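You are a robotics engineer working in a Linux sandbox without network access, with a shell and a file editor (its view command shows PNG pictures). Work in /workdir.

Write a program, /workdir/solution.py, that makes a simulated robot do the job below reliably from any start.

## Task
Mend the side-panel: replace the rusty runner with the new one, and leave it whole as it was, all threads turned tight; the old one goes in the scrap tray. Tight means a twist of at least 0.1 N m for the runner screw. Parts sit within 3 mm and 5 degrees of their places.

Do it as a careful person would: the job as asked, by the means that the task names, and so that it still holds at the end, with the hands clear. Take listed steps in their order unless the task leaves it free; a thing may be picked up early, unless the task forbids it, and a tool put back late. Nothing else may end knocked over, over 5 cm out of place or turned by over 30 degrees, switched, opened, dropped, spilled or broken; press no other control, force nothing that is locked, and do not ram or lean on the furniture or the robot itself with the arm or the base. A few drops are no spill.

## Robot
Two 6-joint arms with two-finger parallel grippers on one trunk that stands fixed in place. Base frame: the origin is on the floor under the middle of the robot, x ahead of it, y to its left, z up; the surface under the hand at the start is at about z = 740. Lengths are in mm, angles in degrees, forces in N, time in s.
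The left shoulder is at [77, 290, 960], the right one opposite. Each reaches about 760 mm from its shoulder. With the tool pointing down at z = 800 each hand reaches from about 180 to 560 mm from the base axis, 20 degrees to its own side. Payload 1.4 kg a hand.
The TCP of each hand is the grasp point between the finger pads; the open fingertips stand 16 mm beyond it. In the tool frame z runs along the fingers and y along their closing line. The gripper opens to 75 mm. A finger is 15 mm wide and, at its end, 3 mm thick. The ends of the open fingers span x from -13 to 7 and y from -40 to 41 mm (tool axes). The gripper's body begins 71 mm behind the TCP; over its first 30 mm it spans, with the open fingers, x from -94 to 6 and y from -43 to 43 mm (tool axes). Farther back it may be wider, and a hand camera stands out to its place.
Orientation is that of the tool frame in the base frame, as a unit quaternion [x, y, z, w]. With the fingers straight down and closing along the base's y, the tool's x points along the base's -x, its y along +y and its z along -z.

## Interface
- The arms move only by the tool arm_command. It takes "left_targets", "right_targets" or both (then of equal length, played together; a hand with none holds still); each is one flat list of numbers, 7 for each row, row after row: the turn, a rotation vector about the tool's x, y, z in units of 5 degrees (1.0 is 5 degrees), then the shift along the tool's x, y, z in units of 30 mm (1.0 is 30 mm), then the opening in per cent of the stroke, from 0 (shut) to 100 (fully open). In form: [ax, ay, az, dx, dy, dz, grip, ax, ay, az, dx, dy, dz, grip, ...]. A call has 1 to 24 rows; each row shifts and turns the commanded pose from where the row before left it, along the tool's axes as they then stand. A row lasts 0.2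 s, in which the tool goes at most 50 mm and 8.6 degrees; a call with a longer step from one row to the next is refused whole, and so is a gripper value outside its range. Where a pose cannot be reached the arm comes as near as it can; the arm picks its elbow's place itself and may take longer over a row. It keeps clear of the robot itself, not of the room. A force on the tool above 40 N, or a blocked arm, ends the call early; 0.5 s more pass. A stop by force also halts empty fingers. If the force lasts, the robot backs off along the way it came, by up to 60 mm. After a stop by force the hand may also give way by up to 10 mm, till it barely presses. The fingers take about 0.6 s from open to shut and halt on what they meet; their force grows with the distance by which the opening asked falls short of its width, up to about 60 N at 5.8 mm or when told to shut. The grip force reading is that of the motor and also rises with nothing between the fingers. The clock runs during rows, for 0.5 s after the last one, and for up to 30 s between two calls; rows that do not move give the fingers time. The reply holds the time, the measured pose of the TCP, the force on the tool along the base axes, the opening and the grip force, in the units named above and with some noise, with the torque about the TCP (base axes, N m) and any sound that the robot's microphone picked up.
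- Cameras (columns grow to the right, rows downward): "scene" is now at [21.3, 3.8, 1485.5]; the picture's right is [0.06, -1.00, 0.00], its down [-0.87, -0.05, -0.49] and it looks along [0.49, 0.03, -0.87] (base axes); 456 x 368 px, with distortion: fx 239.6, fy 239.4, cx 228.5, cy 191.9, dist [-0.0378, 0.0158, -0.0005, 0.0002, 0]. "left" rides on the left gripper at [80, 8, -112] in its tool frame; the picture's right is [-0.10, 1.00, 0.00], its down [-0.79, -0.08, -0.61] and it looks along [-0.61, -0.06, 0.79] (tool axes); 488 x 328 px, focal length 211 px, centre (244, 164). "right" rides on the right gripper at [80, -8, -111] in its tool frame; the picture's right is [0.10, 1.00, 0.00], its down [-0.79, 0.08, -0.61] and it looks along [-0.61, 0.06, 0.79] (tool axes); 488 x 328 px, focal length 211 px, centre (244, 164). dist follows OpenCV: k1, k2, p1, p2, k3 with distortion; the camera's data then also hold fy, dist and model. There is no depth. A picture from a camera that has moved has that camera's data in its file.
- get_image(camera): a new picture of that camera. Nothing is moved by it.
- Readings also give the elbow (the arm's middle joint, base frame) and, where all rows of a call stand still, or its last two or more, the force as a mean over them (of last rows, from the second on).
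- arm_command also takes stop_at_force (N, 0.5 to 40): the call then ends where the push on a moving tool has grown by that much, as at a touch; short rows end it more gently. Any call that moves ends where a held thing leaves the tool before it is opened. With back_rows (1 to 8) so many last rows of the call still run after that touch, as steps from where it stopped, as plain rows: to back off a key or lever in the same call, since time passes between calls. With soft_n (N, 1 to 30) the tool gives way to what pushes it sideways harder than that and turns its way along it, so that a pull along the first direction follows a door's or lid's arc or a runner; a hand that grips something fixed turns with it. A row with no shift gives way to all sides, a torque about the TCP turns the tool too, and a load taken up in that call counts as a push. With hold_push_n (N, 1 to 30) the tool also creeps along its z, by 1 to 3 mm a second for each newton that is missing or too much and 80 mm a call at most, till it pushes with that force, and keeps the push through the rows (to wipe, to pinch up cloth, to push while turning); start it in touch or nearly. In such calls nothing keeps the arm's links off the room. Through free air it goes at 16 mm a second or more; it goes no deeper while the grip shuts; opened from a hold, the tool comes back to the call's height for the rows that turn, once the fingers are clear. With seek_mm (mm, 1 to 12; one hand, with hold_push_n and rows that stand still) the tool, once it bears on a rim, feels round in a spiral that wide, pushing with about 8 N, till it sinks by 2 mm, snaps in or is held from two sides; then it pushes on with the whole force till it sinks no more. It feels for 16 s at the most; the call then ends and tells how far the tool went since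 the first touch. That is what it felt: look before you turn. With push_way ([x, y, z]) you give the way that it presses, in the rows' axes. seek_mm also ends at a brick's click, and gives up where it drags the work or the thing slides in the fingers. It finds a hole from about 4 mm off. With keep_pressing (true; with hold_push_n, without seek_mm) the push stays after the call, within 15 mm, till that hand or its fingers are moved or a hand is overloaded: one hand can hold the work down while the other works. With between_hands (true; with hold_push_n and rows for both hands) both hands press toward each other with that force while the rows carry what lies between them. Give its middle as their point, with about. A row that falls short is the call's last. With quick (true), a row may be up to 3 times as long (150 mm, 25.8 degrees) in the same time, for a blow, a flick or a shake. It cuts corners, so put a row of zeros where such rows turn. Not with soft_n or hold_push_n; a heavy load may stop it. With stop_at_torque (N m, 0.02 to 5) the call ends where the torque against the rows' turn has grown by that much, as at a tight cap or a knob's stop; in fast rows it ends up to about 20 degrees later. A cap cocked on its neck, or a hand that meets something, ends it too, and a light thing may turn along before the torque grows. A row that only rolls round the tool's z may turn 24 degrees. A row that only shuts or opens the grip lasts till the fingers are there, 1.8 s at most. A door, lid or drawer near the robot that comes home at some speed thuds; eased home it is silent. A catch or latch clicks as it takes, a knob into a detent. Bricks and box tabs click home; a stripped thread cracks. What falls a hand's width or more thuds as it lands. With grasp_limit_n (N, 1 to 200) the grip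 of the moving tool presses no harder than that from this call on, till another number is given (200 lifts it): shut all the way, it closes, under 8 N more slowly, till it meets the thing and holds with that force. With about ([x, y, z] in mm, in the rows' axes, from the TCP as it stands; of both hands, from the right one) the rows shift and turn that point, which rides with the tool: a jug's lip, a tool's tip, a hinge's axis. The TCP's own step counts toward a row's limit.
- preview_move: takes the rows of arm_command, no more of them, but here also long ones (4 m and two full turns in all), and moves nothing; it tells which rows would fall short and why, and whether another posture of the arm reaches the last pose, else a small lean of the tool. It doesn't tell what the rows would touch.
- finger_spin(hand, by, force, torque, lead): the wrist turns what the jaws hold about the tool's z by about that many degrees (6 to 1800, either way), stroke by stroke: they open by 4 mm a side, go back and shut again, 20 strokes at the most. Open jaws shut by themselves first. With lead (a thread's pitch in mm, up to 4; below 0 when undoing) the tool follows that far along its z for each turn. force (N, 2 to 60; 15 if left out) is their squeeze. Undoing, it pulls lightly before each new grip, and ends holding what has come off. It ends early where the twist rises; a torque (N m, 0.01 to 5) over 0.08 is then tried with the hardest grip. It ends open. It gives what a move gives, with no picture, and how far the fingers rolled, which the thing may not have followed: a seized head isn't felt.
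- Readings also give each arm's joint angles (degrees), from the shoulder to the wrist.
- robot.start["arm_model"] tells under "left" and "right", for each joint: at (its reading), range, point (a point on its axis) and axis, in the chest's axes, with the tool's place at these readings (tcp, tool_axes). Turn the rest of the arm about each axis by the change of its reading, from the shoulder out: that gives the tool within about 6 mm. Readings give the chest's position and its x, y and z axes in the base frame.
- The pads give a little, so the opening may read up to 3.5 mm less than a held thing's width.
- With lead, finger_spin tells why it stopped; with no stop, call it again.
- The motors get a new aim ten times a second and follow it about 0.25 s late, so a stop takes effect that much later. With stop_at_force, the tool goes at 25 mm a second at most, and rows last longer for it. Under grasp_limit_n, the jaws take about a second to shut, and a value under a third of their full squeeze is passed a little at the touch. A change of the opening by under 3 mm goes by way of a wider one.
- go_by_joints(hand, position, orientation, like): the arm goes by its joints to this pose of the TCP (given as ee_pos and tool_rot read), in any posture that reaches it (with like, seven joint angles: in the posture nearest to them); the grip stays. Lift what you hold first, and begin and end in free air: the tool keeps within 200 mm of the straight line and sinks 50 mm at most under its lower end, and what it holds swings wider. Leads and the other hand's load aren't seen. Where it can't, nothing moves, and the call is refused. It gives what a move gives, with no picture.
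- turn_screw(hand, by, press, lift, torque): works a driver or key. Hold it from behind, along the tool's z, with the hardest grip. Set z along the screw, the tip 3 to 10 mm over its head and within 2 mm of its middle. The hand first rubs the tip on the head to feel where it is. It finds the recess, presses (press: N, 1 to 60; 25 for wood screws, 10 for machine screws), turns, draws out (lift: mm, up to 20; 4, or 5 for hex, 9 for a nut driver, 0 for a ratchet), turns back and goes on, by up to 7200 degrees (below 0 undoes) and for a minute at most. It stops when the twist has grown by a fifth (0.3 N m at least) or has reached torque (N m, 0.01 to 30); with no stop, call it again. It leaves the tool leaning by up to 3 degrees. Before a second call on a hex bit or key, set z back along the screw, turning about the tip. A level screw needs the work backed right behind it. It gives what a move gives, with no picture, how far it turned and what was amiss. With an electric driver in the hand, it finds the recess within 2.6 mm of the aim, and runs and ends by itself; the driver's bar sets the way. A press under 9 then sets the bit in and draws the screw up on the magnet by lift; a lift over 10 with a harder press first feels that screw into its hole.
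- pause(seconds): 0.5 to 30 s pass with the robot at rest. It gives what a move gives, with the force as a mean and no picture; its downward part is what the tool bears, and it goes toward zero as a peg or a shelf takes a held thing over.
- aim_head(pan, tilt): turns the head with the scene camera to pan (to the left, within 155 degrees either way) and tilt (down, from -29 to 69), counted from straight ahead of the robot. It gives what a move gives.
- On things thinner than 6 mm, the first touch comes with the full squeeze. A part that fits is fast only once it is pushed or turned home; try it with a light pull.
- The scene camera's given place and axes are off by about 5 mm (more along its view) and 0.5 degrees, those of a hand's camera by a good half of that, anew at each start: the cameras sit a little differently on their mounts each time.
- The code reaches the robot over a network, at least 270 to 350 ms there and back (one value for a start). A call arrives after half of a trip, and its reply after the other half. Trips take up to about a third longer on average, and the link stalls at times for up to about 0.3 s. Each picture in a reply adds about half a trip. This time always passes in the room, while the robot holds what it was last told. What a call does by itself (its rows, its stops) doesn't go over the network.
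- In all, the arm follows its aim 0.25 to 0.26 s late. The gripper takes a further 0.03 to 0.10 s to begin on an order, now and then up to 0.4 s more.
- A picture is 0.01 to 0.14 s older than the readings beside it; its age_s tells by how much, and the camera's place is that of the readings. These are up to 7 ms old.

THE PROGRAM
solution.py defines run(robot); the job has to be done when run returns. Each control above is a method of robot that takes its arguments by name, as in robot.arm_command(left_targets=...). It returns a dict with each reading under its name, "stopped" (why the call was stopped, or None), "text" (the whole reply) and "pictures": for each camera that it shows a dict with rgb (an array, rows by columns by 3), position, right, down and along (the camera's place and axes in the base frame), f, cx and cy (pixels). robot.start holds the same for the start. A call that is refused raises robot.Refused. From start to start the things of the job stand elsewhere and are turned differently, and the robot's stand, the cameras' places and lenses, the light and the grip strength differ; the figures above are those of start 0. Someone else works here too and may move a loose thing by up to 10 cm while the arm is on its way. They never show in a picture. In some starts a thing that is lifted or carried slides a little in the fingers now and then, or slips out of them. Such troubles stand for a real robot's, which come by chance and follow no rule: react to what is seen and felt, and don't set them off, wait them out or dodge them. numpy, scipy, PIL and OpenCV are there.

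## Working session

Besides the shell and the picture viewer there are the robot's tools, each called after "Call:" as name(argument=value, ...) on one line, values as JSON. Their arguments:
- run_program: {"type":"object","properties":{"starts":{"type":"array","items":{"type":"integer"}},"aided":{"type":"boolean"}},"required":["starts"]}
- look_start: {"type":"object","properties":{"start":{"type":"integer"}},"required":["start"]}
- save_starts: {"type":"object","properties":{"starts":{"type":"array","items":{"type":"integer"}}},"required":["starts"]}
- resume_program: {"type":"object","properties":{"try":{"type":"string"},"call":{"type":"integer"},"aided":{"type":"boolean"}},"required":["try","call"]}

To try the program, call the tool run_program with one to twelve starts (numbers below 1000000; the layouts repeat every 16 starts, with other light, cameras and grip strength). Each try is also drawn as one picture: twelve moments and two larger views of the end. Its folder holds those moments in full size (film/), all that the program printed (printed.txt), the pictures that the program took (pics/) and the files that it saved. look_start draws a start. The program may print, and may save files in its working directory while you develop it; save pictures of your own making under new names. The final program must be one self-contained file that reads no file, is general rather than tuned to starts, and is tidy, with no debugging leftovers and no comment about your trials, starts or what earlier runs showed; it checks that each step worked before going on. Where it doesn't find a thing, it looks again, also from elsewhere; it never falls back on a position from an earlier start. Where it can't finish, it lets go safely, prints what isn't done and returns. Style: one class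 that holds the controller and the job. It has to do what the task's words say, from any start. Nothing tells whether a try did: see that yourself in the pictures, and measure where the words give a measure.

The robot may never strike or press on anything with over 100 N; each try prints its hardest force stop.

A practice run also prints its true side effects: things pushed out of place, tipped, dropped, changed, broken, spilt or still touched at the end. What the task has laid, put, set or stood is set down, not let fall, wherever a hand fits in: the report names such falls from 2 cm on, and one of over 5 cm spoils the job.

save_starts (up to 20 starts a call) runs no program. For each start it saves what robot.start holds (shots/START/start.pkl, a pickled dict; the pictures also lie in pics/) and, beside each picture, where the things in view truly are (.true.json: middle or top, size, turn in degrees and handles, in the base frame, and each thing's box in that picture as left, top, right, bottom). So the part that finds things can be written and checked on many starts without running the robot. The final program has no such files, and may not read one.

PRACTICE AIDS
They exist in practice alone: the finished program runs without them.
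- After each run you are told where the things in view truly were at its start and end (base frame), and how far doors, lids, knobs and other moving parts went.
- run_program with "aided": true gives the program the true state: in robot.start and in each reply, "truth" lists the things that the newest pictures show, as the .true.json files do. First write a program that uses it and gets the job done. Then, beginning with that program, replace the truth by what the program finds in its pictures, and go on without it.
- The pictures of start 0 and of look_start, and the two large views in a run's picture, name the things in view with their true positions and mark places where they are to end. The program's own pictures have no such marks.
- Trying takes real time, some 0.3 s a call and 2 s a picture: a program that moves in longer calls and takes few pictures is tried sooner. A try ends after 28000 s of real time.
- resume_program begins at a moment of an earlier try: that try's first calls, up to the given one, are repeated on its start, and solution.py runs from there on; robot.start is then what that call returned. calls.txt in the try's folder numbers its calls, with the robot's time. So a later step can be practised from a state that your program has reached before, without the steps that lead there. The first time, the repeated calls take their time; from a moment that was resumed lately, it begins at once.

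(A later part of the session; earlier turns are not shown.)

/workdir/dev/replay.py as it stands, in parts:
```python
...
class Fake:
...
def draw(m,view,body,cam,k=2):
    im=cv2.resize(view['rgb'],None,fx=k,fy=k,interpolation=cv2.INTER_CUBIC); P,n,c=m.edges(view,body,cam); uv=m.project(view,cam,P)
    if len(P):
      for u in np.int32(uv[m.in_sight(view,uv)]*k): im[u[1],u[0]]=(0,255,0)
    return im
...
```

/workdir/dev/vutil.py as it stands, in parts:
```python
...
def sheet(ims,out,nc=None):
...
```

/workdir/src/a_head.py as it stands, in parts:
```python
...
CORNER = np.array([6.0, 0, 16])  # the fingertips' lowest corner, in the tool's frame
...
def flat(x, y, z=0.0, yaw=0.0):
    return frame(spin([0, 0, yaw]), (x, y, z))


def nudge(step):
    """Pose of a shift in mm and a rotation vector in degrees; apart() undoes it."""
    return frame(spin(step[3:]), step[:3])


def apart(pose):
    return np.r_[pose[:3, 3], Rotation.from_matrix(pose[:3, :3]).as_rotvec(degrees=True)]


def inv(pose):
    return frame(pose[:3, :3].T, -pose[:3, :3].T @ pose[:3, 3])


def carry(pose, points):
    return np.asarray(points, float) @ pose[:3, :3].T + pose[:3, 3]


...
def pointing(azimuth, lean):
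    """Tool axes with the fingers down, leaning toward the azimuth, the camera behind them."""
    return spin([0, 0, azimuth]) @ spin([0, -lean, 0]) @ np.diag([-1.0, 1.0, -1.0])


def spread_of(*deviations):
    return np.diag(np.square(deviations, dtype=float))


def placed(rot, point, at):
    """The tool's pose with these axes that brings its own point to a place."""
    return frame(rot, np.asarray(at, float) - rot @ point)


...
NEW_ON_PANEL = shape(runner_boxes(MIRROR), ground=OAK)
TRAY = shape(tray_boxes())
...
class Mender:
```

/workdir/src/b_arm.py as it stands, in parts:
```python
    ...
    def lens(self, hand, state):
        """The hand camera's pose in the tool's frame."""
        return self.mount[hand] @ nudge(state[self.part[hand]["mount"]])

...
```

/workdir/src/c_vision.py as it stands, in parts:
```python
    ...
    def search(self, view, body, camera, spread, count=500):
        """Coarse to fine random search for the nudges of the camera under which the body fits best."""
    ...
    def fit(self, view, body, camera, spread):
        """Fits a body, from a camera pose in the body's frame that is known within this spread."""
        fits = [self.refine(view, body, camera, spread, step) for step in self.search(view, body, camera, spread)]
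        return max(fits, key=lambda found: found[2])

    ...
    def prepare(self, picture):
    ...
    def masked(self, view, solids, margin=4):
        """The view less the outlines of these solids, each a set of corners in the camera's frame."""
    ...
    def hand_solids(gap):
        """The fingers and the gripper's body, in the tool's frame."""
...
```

View /workdir/view/a.png

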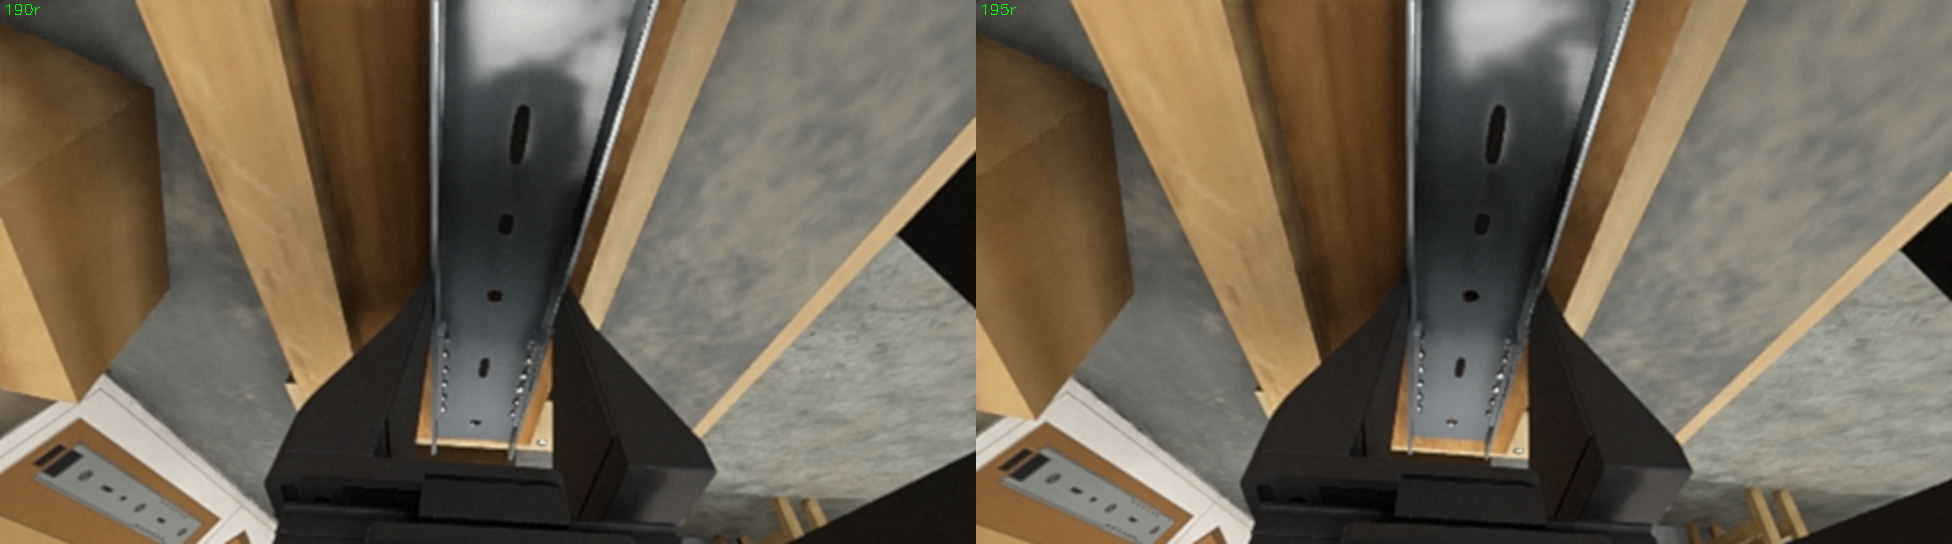

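```bash
cd /workdir; cat dev/vutil.py; cat > dev/rv.py <<'E'
import sys; sys.path.insert(0,'/workdir/dev')
from replay import *
np.set_printoptions(precision=2,suppress=True,linewidth=200)
def load(run,keep):
    log=pickle.load(open(f'/workdir/runs/{run}/log.pkl','rb')); V=pickle.load(open(f'/workdir/runs/{run}/views.pkl','rb'))
    m=Mender(Fake(log[0][1])); m.__dict__.update(pickle.load(open(f'/workdir/runs/{keep}','rb'))); m.say=print
    return m,log,{v['n']:v for v in V}
def view_of(m,log,V,n):
    v=V[n]; h=v['hand']; r=log[n-(max(V)-max(i for i,(a,b) in enumerate(log) if b.get('pictures') and h in b['pictures'] and a=='get_image')) if False else n][1]
    m.now.update(r); m.state=v['state']; view=m.prepare(r['pictures'][h])
    view=m.masked(view,[carry(inv(m.lens(h,m.state)),s) for s in m.hand_solids(v['gap'])]); view['camera']=v['camera']; return view
E
cat > dev/an11.py <<'E'
from rv import *
m,log,V=load('017_start32','017_start32/keep177.pkl')
ims=[]
for n in (190,195):
    v=view_of(m,log,V,n); print(n,V[n]['score'],apart(V[n]['tool']))
    g=V[n]['tool']@inv(placed(pointing(-90,10),CORNER,(0,0,0)))
    print(apart(g))
    cam=inv(g)@v['camera']
    step,_,good,shown=m.fit(v,NEW_ON_PANEL,cam,spread_of(1,4,1,1.5,1,1)); print(step,good,shown)
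    ims.append(draw(m,v,NEW_ON_PANEL,nudge(step)@cam,4)[:1000,700:1500])
sheet(ims,'/workdir/view/a.png')
E
cd dev; python3 an11.py
```

```text
import numpy as np, cv2, json, pickle, glob
from PIL import Image
from scipy.spatial.transform import Rotation as Rot
np.set_printoptions(precision=2,suppress=True,linewidth=200)
def load(f):
    d=json.load(open(f[:-4]+'.json')); d['rgb']=np.array(Image.open(f).convert('RGB')); return d
def campose(d):
    R=np.array([d['right'],d['down'],d['along']],float).T; u,_,vt=np.linalg.svd(R)
    return np.array(d['position'],float),u@vt
def proj(d,P,pose=None):
    c,R=pose or campose(d); X=(np.asarray(P,float)-c)@R
    return X[...,:2]/X[...,2:]*d['f']+[d['cx'],d['cy']]
def sheet(ims,out,nc=None):
    w=max(i.shape[1] for i in ims);h=max(i.shape[0] for i in ims)
    nc=nc or max(1,min(len(ims),2000//w)); nr=-(-len(ims)//nc)
    W=np.zeros((h*nr,w*nc,3),np.uint8)
    for k,i in enumerate(ims):
        if i.ndim==2: i=np.dstack([i]*3)
        W[h*(k//nc):h*(k//nc)+i.shape[0],w*(k%nc):w*(k%nc)+i.shape[1]]=i
    Image.fromarray(W).save(out)
190 (np.float64(71.63287091880888), 101, 0) [ -25.14    2.24   57.59 -121.86  122.67   11.08]
[-25.29  -0.91  40.79   0.7    0.09 179.66]
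[-0.29  3.95 -2.04 -1.95  0.14 -0.11] 41.31384365902347 77
195 (np.float64(74.91324996413827), 107, 0) [ -24.68    3.65   45.88 -121.04  120.89   12.57]
[ -24.66    1.08   28.99    0.1     3.02 -179.91]
[-0.33  3.85 -2.19 -2.06  0.19 -0.15] 43.72337143008471 77
```

View /workdir/view/a.png

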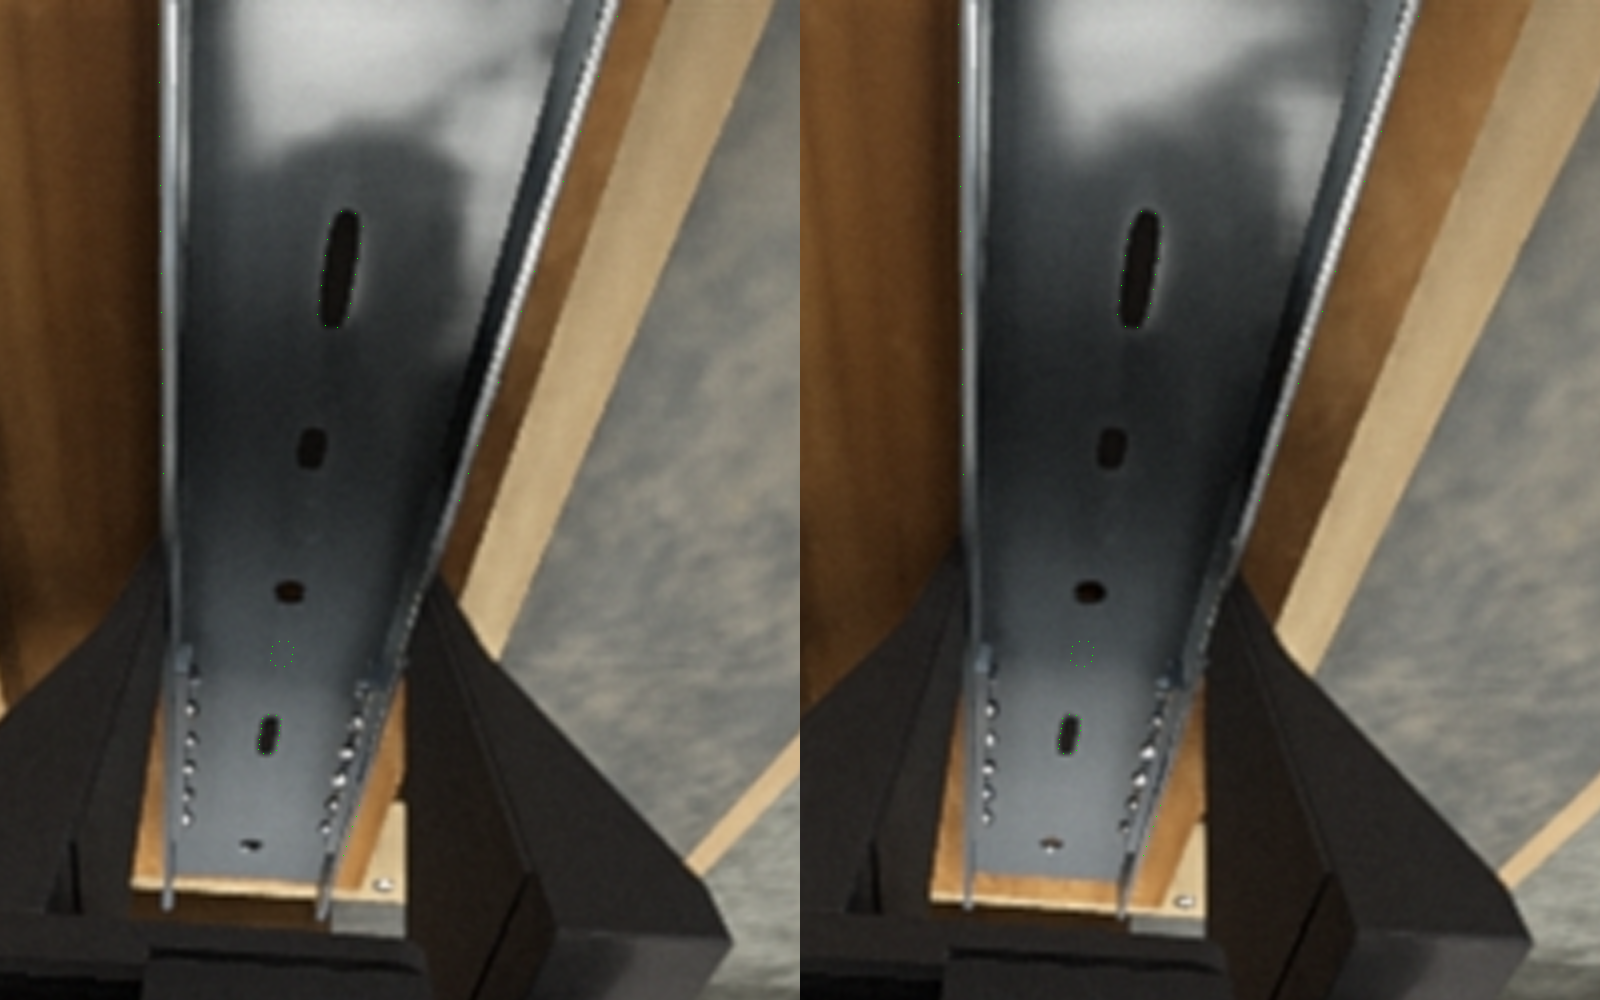

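```bash
cd /workdir/dev; sed -i 's/pointing(-90,10)/pointing(90,10)/' an11.py; sed -i 's/im\[u\[1\],u\[0\]\]=(0,255,0)/im[u[1]-k\/\/4:u[1]+1,u[0]-k\/\/4:u[0]+1]=(0,255,0)/' replay.py; python3 an11.py; python3 - <<'E'
import pickle
L=pickle.load(open('/workdir/runs/017_start32/log.pkl','rb'))
for n in (0,183,186,188,190,195):
    print(n,[ (t['name'],t['centre'],t.get('size'),t['yaw'],t['tilt']) for t in L[n][1]['truth'] if 'runner' in t['name'] and 'screw' not in t['name']])
print([t for t in L[0][1]['truth']])
E
```

```text
190 (np.float64(71.63287091880888), 101, 0) [ -25.14    2.24   57.59 -121.86  122.67   11.08]
[-25.29  -0.91  40.79  -0.06   0.45  -0.34]
[ 0.29  0.98 -1.94  1.91 -0.12 -0.1 ] 47.36141682996933 77
195 (np.float64(74.91324996413827), 107, 0) [ -24.68    3.65   45.88 -121.04  120.89   12.57]
[-24.66   1.08  28.99   1.92  -0.06   0.06]
[ 0.3   1.14 -2.13  2.01 -0.16 -0.13] 49.71227304157453 77
0 [('runner', [450.0, -258.0, 746.0], [250.0, 45.0, 13.0], 176.0, 0), ('rusty runner', [415.0, -20.0, 773.0], [250.0, 45.0, 13.0], -90.0, 0)]
183 [('runner', [450.0, -258.0, 746.0], [250.0, 45.0, 13.0], 176.0, 0), ('rusty runner', [430.0, 336.0, 750.0], [250.0, 45.0, 13.0], 6.0, 0)]
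186 [('runner', [450.0, -258.0, 746.0], [250.0, 45.0, 13.0], 176.0, 0), ('rusty runner', [430.0, 336.0, 750.0], [250.0, 45.0, 13.0], 6.0, 0)]
188 [('runner', [414.0, -22.0, 819.0], [250.0, 45.0, 13.0], -90.0, 1), ('rusty runner', [430.0, 336.0, 750.0], [250.0, 45.0, 13.0], 6.0, 0)]
190 [('runner', [414.0, -21.0, 787.0], [250.0, 45.0, 13.0], -91.0, 1), ('rusty runner', [430.0, 336.0, 750.0], [250.0, 45.0, 13.0], 6.0, 0)]
195 [('runner', [415.0, -20.0, 776.0], [250.0, 45.0, 13.0], -90.0, 1), ('rusty runner', [430.0, 336.0, 750.0], [250.0, 45.0, 13.0], 6.0, 0)]
[{'name': 'runner', 'centre': [450.0, -258.0, 746.0], 'size': [250.0, 45.0, 13.0], 'yaw': 176.0, 'tilt': 0, 'foot_top_z': [740.0, 753.0]}, {'name': 'runner screw', 'centre': [415.0, 85.0, 765.0], 'size': [11.0, 11.0, 15.0], 'yaw': -90.0, 'tilt': 0, 'foot_top_z': [758.0, 773.0]}, {'name': 'runner screw', 'centre': [415.0, -10.0, 765.0], 'size': [11.0, 11.0, 15.0], 'yaw': -90.0, 'tilt': 0, 'foot_top_z': [758.0, 773.0]}, {'name': 'rusty runner', 'centre': [415.0, -20.0, 773.0], 'size': [250.0, 45.0, 13.0], 'yaw': -90.0, 'tilt': 0, 'foot_top_z': [767.0, 780.0]}, {'name': 'scrap tray', 'top': [433.0, 336.0, 744.0], 'size': [284.0, 94.0], 'yaw': 6.0}, {'name': 'cross screwdriver', 'centre': [394.0, -402.0, 755.0], 'size': [204.0, 34.0, 31.0], 'yaw': -34.0, 'tilt': 0, 'foot_top_z': [740.0, 771.0], 'handles': [[347.0, -371.0, 755.0]]}, {'name': 'scrap tray', 'centre': [433.0, 336.0, 754.0], 'size': [290.0, 100.0, 28.0], 'yaw': 6.0, 'tilt': 0, 'foot_top_z': [740.0, 768.0]}, {'name': 'oak side-panel', 'centre': [440.0, -20.0, 766.0], 'size': [300.0, 126.0, 34.0], 'yaw': -90.0, 'tilt': 0, 'foot_top_z': [749.0, 783.0]}, {'name': 'electric cross screwdriver', 'centre': [591.0, -21.0, 899.0], 'size': [42.0, 42.0, 134.0], 'yaw': -111.0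, 'tilt': 0, 'foot_top_z': [832.0, 966.0]}, {'name': 'way bar (green end pushed in: it drives in; red: o', 'centre': [595.0, -23.0, 848.0], 'moves': 'slides', 'axis': [-0.93, 0.36, 0.01], 'now': -5.0, 'shut_open': [-5.0, 5.0]}, {'name': 'electric cross screwdriver shaft', 'centre': [590.0, -21.0, 795.0], 'moves': 'turns', 'axis': [0.01, 0.0, 1.0], 'pivot': [590.0, -21.0, 746.0], 'now': -0.0, 'shut_open': [0.0, 360.0]}, {'name': 'tool block', 'centre': [590.0, -21.0, 775.0], 'size': [105.0, 70.0, 70.0], 'yaw': -111.0, 'tilt': 0, 'foot_top_z': [740.0, 810.0]}]
```

View /workdir/view/a.png

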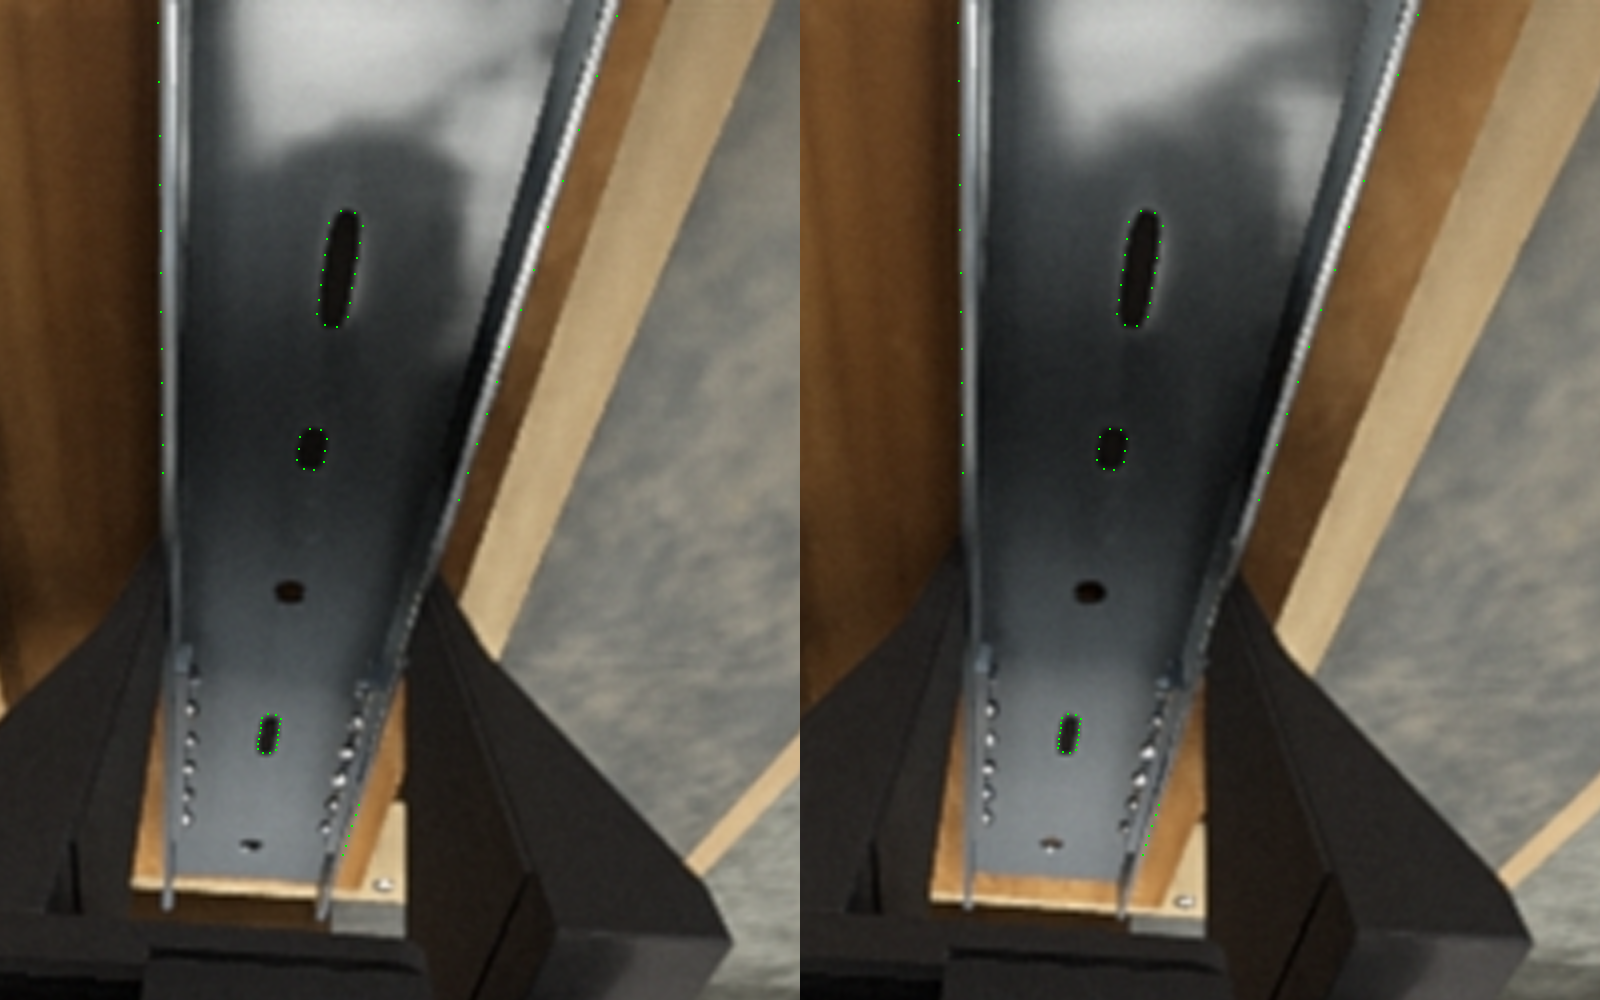

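```bash
cd /workdir/dev; ls ../runs/017_start37; cat > an12.py <<'E'
from rv import *
ims=[]
for run,keep,n,g in (('017_start37','keep169',182,(22.5,356,0,104)),('017_start32','keep158',171,(-5.4,357.4,0,96))):
    m,log,V=load(run,f'{run}/{keep}.pkl')
    v=view_of(m,log,V,n); print(n,V[n]['score'],apart(V[n]['tool']),[t for t in log[n][1]['truth'] if t['name']=='scrap tray'],m.p0)
    cam=inv(flat(*g))@v['camera']
    step,_,good,shown=m.fit(v,TRAY,cam,spread_of(6, 6, 2, 0.6, 0.6, 3)); print(step,good,shown,apart(v['camera']@inv(nudge(step)@cam)))
    ims.append(draw(m,v,TRAY,nudge(step)@cam,2))
sheet(ims,'/workdir/view/a.png')
E
python3 an12.py
```

```text
calls.txt
film
film.png
keep107.pkl
keep132.pkl
keep150.pkl
keep16.pkl
keep169.pkl
keep46.pkl
keep76.pkl
log.pkl
out.txt
pics
printed.txt
solution.py
views.pkl
182 (np.float64(63.101258783480155), 100, 0) [ 12.05 347.53  83.79 -17.15 145.95   5.32] [{'name': 'scrap tray', 'top': [512.0, 288.0, 744.0], 'size': [284.0, 94.0], 'yaw': 13.0}, {'name': 'scrap tray', 'centre': [512.0, 288.0, 754.0], 'size': [290.0, 100.0, 28.0], 'yaw': 13.0, 'tilt': 0, 'foot_top_z': [740.0, 768.0]}] [490.0, -70.0]
[ 2.06 -4.32 -6.6  -1.05 -0.41  1.14] 84.94563933339202 199 [ 18.86 353.1    6.7    0.37   1.24 102.85]
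171 (np.float64(168.18192181980743), 252, 0) [ -4.86 350.82  86.77  -7.91 170.93   0.79] [{'name': 'scrap tray', 'top': [433.0, 336.0, 744.0], 'size': [284.0, 94.0], 'yaw': 6.0}, {'name': 'scrap tray', 'centre': [433.0, 336.0, 754.0], 'size': [290.0, 100.0, 28.0], 'yaw': 6.0, 'tilt': 0, 'foot_top_z': [740.0, 768.0]}] [440.0, -20.0]
[ 1.63 -4.71  0.61 -0.13 -0.06  0.46] 59.73079488694015 164 [ -9.93 355.32  -0.6    0.05   0.16  95.54]
```

View /workdir/view/a.png

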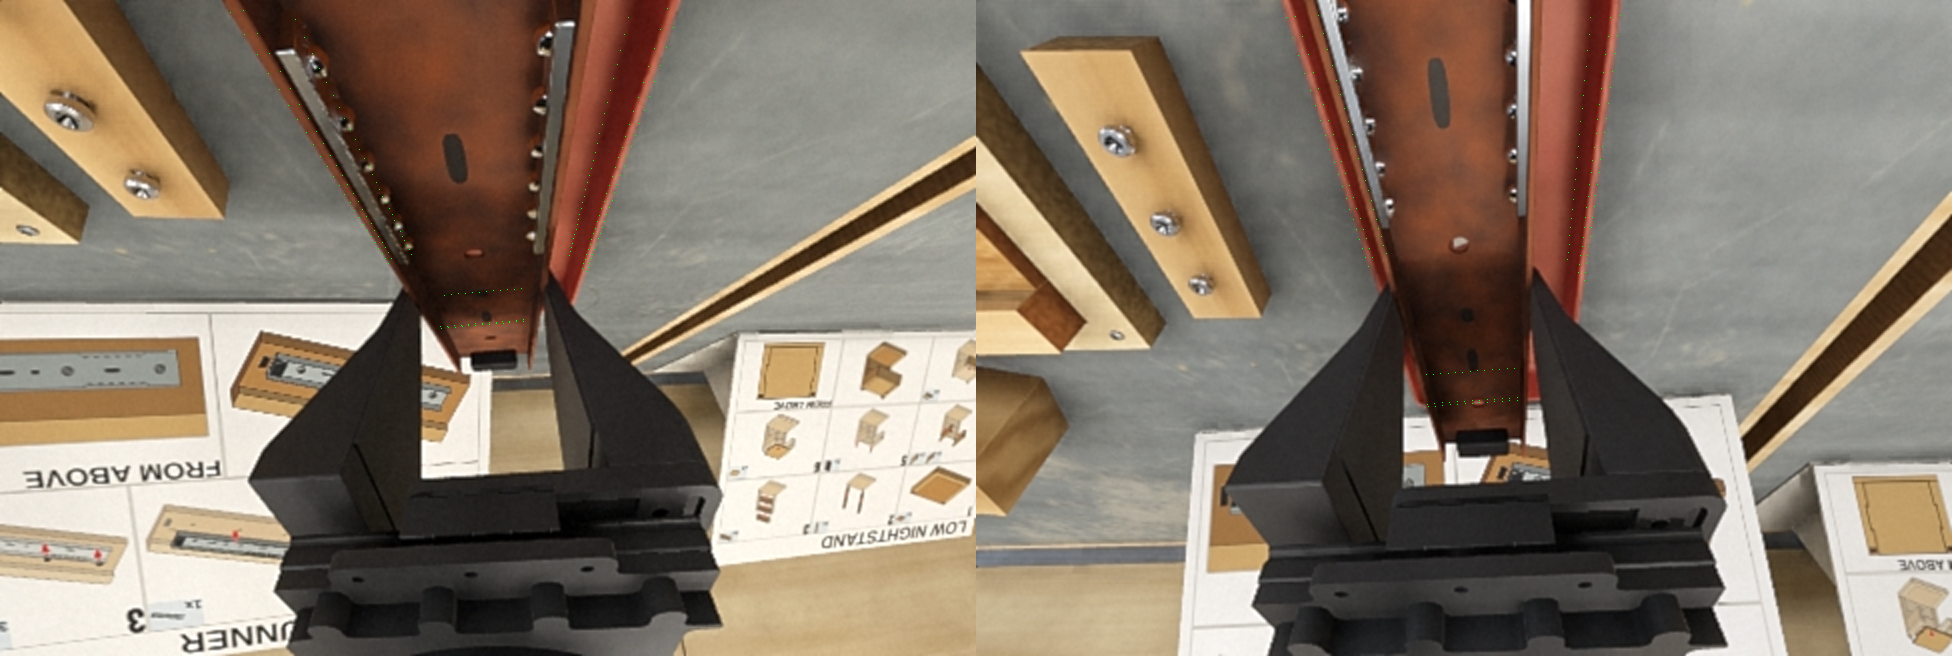

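```bash
cd /workdir/dev; cat > an13.py <<'E'
import re,pickle,numpy as np
from scipy.spatial.transform import Rotation as R
rows=[]
for run in ('017_start32','017_start33','017_start37','017_start42'):
    L=pickle.load(open(f'../runs/{run}/log.pkl','rb')); T=open(f'../runs/{run}/out.txt').read().splitlines()
    for i,l in enumerate(T):
        if ' back ' in l:
            n=int(l.split()[0][1:]); miss=np.array(re.findall(r'\[([^\]]*)\]',l)[0].split(),float)
            nx=[t for t in T[i+1:i+4] if 'stroke' in t][0]; gap=float(nx.split()[5]); z=re.search(r'\(\[-?\d+, -?\d+, (\d+)\]',nx)
            h=min(('left','right'),key=lambda h:L[n][1][h+'_ee_pos'][2]); M=R.from_quat(L[n][1][h+'_tool_rot']).as_matrix()
            x=M[:2,0]/np.linalg.norm(M[:2,0]); y=M[:2,1]
            rows.append((miss[:2]@x,miss[:2]@y,miss[2],gap,int(z.group(1)),int(run[-2:]),n,L[n][1][h+'_joint angles'][3]))
A=np.array(rows); np.set_printoptions(precision=1,suppress=True,linewidth=150)
print(len(A)); G=A[A[:,2]<1.5]; print(G[:,:3].mean(0),G[:,:3].std(0))
print(A[(A[:,3]<8.5)|(abs(A[:,0])>3)|(abs(A[:,1])>3.5)])
E
python3 an13.py; cat plan1.py
```

```text
138
[ 0.1  0.2 -0.3] [1.8 1.6 0.4]
[[-3.1  3.1 -0.1  9.  27.  32.  82.  95. ]
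 [ 1.5  3.6  0.2  9.5 30.  32.  94.  94.6]
 [-0.4 -0.1 -0.5  0.  31.  33.  43.  95.9]
 [-0.1  0.1 -0.1  7.9 31.  33.  74.  74.5]
 [ 3.6  2.6 -0.4  9.  26.  33.  84.  91.4]
 [ 4.5 -2.5 -0.4  9.  27.  33.  86.  91.5]
 [ 4.3 -1.8 -0.5  9.4 28.  33.  88.  91.5]
 [ 4.  -2.  -0.6  9.4 29.  33.  92.  91.5]
 [-4.9  4.4 -0.   0.  29.  33.  96.  91.7]
 [-4.7  3.  -0.2  7.9 30.  33.  98.  91.7]
 [ 3.8 -2.2 -0.9  9.5 32.  37.  44.  88.3]
 [-7.7 11.8 12.5  0.  25.  42.  24.  48. ]
 [-3.7  6.9  8.4  0.  25.  42.  26.  50.5]
 [-0.9  1.5  5.5  0.  26.  42.  30.  53.4]
 [-1.4 -1.3  3.4  0.  26.  42.  32.  53.7]
 [-2.6  2.2  5.8  0.  26.  42.  36.  53.4]
 [ 3.3 -3.5  1.4  8.9 27.  42.  38.  55.1]
 [ 2.6  0.3  5.2  7.9 29.  42.  48.  54.2]
 [-3.6  0.2  3.2  9.2 29.  42.  54.  49.7]
 [-5.9 -0.3  2.   8.9 30.  42.  56.  53.7]
 [-3.3  3.  -0.5  9.6 29.  42.  75.  60.7]
 [-3.7  0.7 -1.   9.6 31.  42.  85.  61.1]
 [-0.4  3.  -0.5  0.  31.  42.  87.  61.8]]
import sys; sys.path.insert(0,'/workdir/dev')
from replay import *
for k in range(16):
    s=pickle.load(open(f'/workdir/shots/{k}/start.pkl','rb')); m=Mender(Fake(s))
    T={t['name']:t for t in json.load(open(f'/workdir/shots/{k}/pics/000_scene.true.json'))['things'] if 'centre' in t}
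    m.state[:2]=T['oak side-panel']['centre'][:2]; t=time.time(); out=[]
    for a,b in zip(PANEL_HOLES,STAND_HOLES):
        h,l=m.plan_carrying([a,b]); out+=[m.plan_turning(a),(h[0],l,round(m.ease(h,[raised(m.pinching(h,x,l),z) for x in(a,b) for z in(0,45)])))]
    print(k,m.state[:2],*out,'%.1fs'%(time.time()-t))
```

```bash
cd /workdir/dev; cat > an14.py <<'E'
import re,pickle,numpy as np,sys
for run,y,ns in (('017_start33',-85,list(range(40,47))),('017_start33',10,range(71,78)),('017_start42',10,range(84,91)),('017_start32',-85,range(39,46)),('017_start32',10,range(69,76)),('017_start37',-85,range(41,48))):
    L=pickle.load(open(f'../runs/{run}/log.pkl','rb')); p0=[t for t in L[0][1]['truth'] if t['name']=='oak side-panel'][0]['centre']; print(run,y)
    for n in ns:
        r=L[n][1]; h=min(('left','right'),key=lambda h:r[h+'_ee_pos'][2])
        print('  ',n,L[n][0],r['time_s'],r[h+'_finger_gap'],r[h+'_wrist_torque'][2],[(t['centre'][2]-740,t['yaw'],t['tilt'],t['foot_top_z']) for t in r.get('truth') or [] if t['name']=='runner screw' and abs(t['centre'][1]-p0[1]-y)<20],[l for l in r['text'].splitlines() if 'ound' in l or 'click' in l])
E
python3 an14.py; tail -12 ../runs/017_start33/out.txt | cut -c1-200
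```

```text
017_start33 -85
   40 arm_command 110.8 9.5 -0.05 [(31.0, 99.0, 0, [763.0, 778.0])] []
   41 arm_command 114.0 20.3 0.05 [(31.0, 99.0, 0, [763.0, 778.0])] []
   42 arm_command 117.0 9.4 0.0 [(31.0, -64.0, 1, [764.0, 779.0])] []
   43 arm_command 120.1 20.5 0.04 [(31.0, -123.0, 0, [764.0, 779.0])] []
   44 arm_command 123.1 0.0 0.03 [(31.0, -141.0, 0, [764.0, 779.0])] []
   45 arm_command 124.3 20.0 0.01 [(31.0, -120.0, 0, [764.0, 779.0])] []
   46 arm_command 129.4 20.0 0.01 [(31.0, -120.0, 0, [764.0, 779.0])] []
017_start33 10
   71 arm_command 201.4 9.5 -0.07 [(31.0, 104.0, 0, [763.0, 778.0])] []
   72 arm_command 204.5 20.5 0.06 [(31.0, 105.0, 0, [763.0, 778.0])] []
   73 arm_command 207.6 9.4 -0.04 [(31.0, -57.0, 0, [764.0, 779.0])] []
   74 arm_command 210.7 20.3 0.02 [(31.0, -116.0, 0, [764.0, 779.0])] []
   75 arm_command 213.7 7.9 -0.05 [(31.0, -114.0, 0, [764.0, 779.0])] []
   76 arm_command 215.0 20.0 0.0 [(31.0, -114.0, 0, [764.0, 779.0])] []
   77 arm_command 220.5 20.0 0.01 [(31.0, -114.0, 0, [764.0, 779.0])] []
017_start42 10
   84 arm_command 223.1 9.2 -0.02 [(31.0, 100.0, 0, [763.0, 778.0])] []
   85 arm_command 226.1 20.5 0.02 [(31.0, 100.0, 0, [763.0, 778.0])] []
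   86 arm_command 229.2 9.6 -0.01 [(31.0, -61.0, 1, [764.0, 779.0])] []
   87 arm_command 232.2 20.5 0.06 [(31.0, -94.0, 0, [764.0, 779.0])] []
   88 arm_command 235.2 0.0 -0.01 [(31.0, -90.0, 0, [764.0, 779.0])] []
   89 arm_command 236.4 20.1 -0.02 [(31.0, -91.0, 0, [764.0, 779.0])] []
   90 arm_command 242.1 20.1 0.02 [(31.0, -91.0, 0, [764.0, 779.0])] []
017_start32 -85
   39 arm_command 106.2 9.2 -0.03 [(31.0, 106.0, 0, [763.0, 778.0])] []
   40 arm_command 109.5 20.2 0.03 [(31.0, 107.0, 0, [763.0, 778.0])] []
   41 arm_command 112.7 9.5 -0.02 [(31.0, -54.0, 1, [764.0, 779.0])] []
   42 arm_command 116.0 19.6 0.05 [(31.0, -87.0, 0, [764.0, 779.0])] []
   43 arm_command 119.0 9.5 0.01 [(32.0, -42.0, 1, [764.0, 779.0])] []
   44 arm_command 120.2 20.5 0.01 [(31.0, -42.0, 0, [764.0, 779.0])] []
   45 arm_command 125.9 20.5 0.02 [(31.0, -42.0, 0, [764.0, 779.0])] []
017_start32 10
   69 arm_command 193.9 9.5 -0.03 [(31.0, 104.0, 0, [763.0, 778.0])] []
   70 arm_command 196.8 20.5 0.03 [(31.0, 104.0, 0, [763.0, 778.0])] []
   71 arm_command 199.9 9.5 0.0 [(31.0, -57.0, 0, [764.0, 779.0])] []
   72 arm_command 203.0 20.5 -0.01 [(31.0, -103.0, 0, [764.0, 779.0])] []
   73 arm_command 206.0 8.6 -0.09 [(31.0, -105.0, 0, [764.0, 779.0])] []
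   74 arm_command 207.3 20.0 -0.02 [(31.0, -107.0, 0, [764.0, 779.0])] []
   75 arm_command 212.8 20.0 0.01 [(31.0, -107.0, 0, [764.0, 779.0])] []
017_start37 -85
   41 arm_command 115.5 9.5 -0.02 [(31.0, 107.0, 0, [763.0, 778.0])] []
   42 arm_command 118.7 20.5 0.02 [(31.0, 107.0, 0, [763.0, 778.0])] []
   43 arm_command 122.0 9.5 -0.03 [(31.0, -53.0, 0, [764.0, 779.0])] []
   44 arm_command 125.4 20.5 0.02 [(31.0, -85.0, 0, [764.0, 779.0])] []
   45 arm_command 128.5 9.5 -0.04 [(32.0, 55.0, 1, [764.0, 779.0])] []
   46 arm_command 129.9 20.5 -0.05 [(31.0, 56.0, 0, [764.0, 779.0])] []
   47 arm_command 135.7 20.5 0.02 [(31.0, 56.0, 0, [764.0, 779.0])] []
#152 t=404 move left 14
#156 t=412   settled 1 0.84
#157 t=413 straddle [ 0.39 -0.05  3.91] [-0.1  0.3  0.3]
#159 t=415 pinch [ 0.34 -0.34  3.26] 9.4 [0.  0.6 2.3] [([-25, 105, 31], 169, 0)]
#160 t=418 lifted 9.4 [ 1.1 -1.9 -7.9] [([-25, 105, 36], 168, 1)]
#163 t=422 look l 378/1042 w2 False [-12.3 -10.4 -12.4]
#164 t=426 STOPPED stopped in row 5 (left hand): the arm was blocked; the commanded pose is now the measured one
#165 t=426 look l 321/1113 w2 False [-1.3 -3.  -1.4]
#167 t=433 STOPPED stopped in row 5 (left hand): the arm was blocked; the commanded pose is now the measured one
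#168 t=436   settled 3 10.67
#169 t=438 peck 0 [ 8.53  5.07 14.8 ] [-0.12  0.38 -8.39] 0.0 [0.  0.2 4.4] []
#169 t=438 FAILED a screw slipped out of the fingers
```

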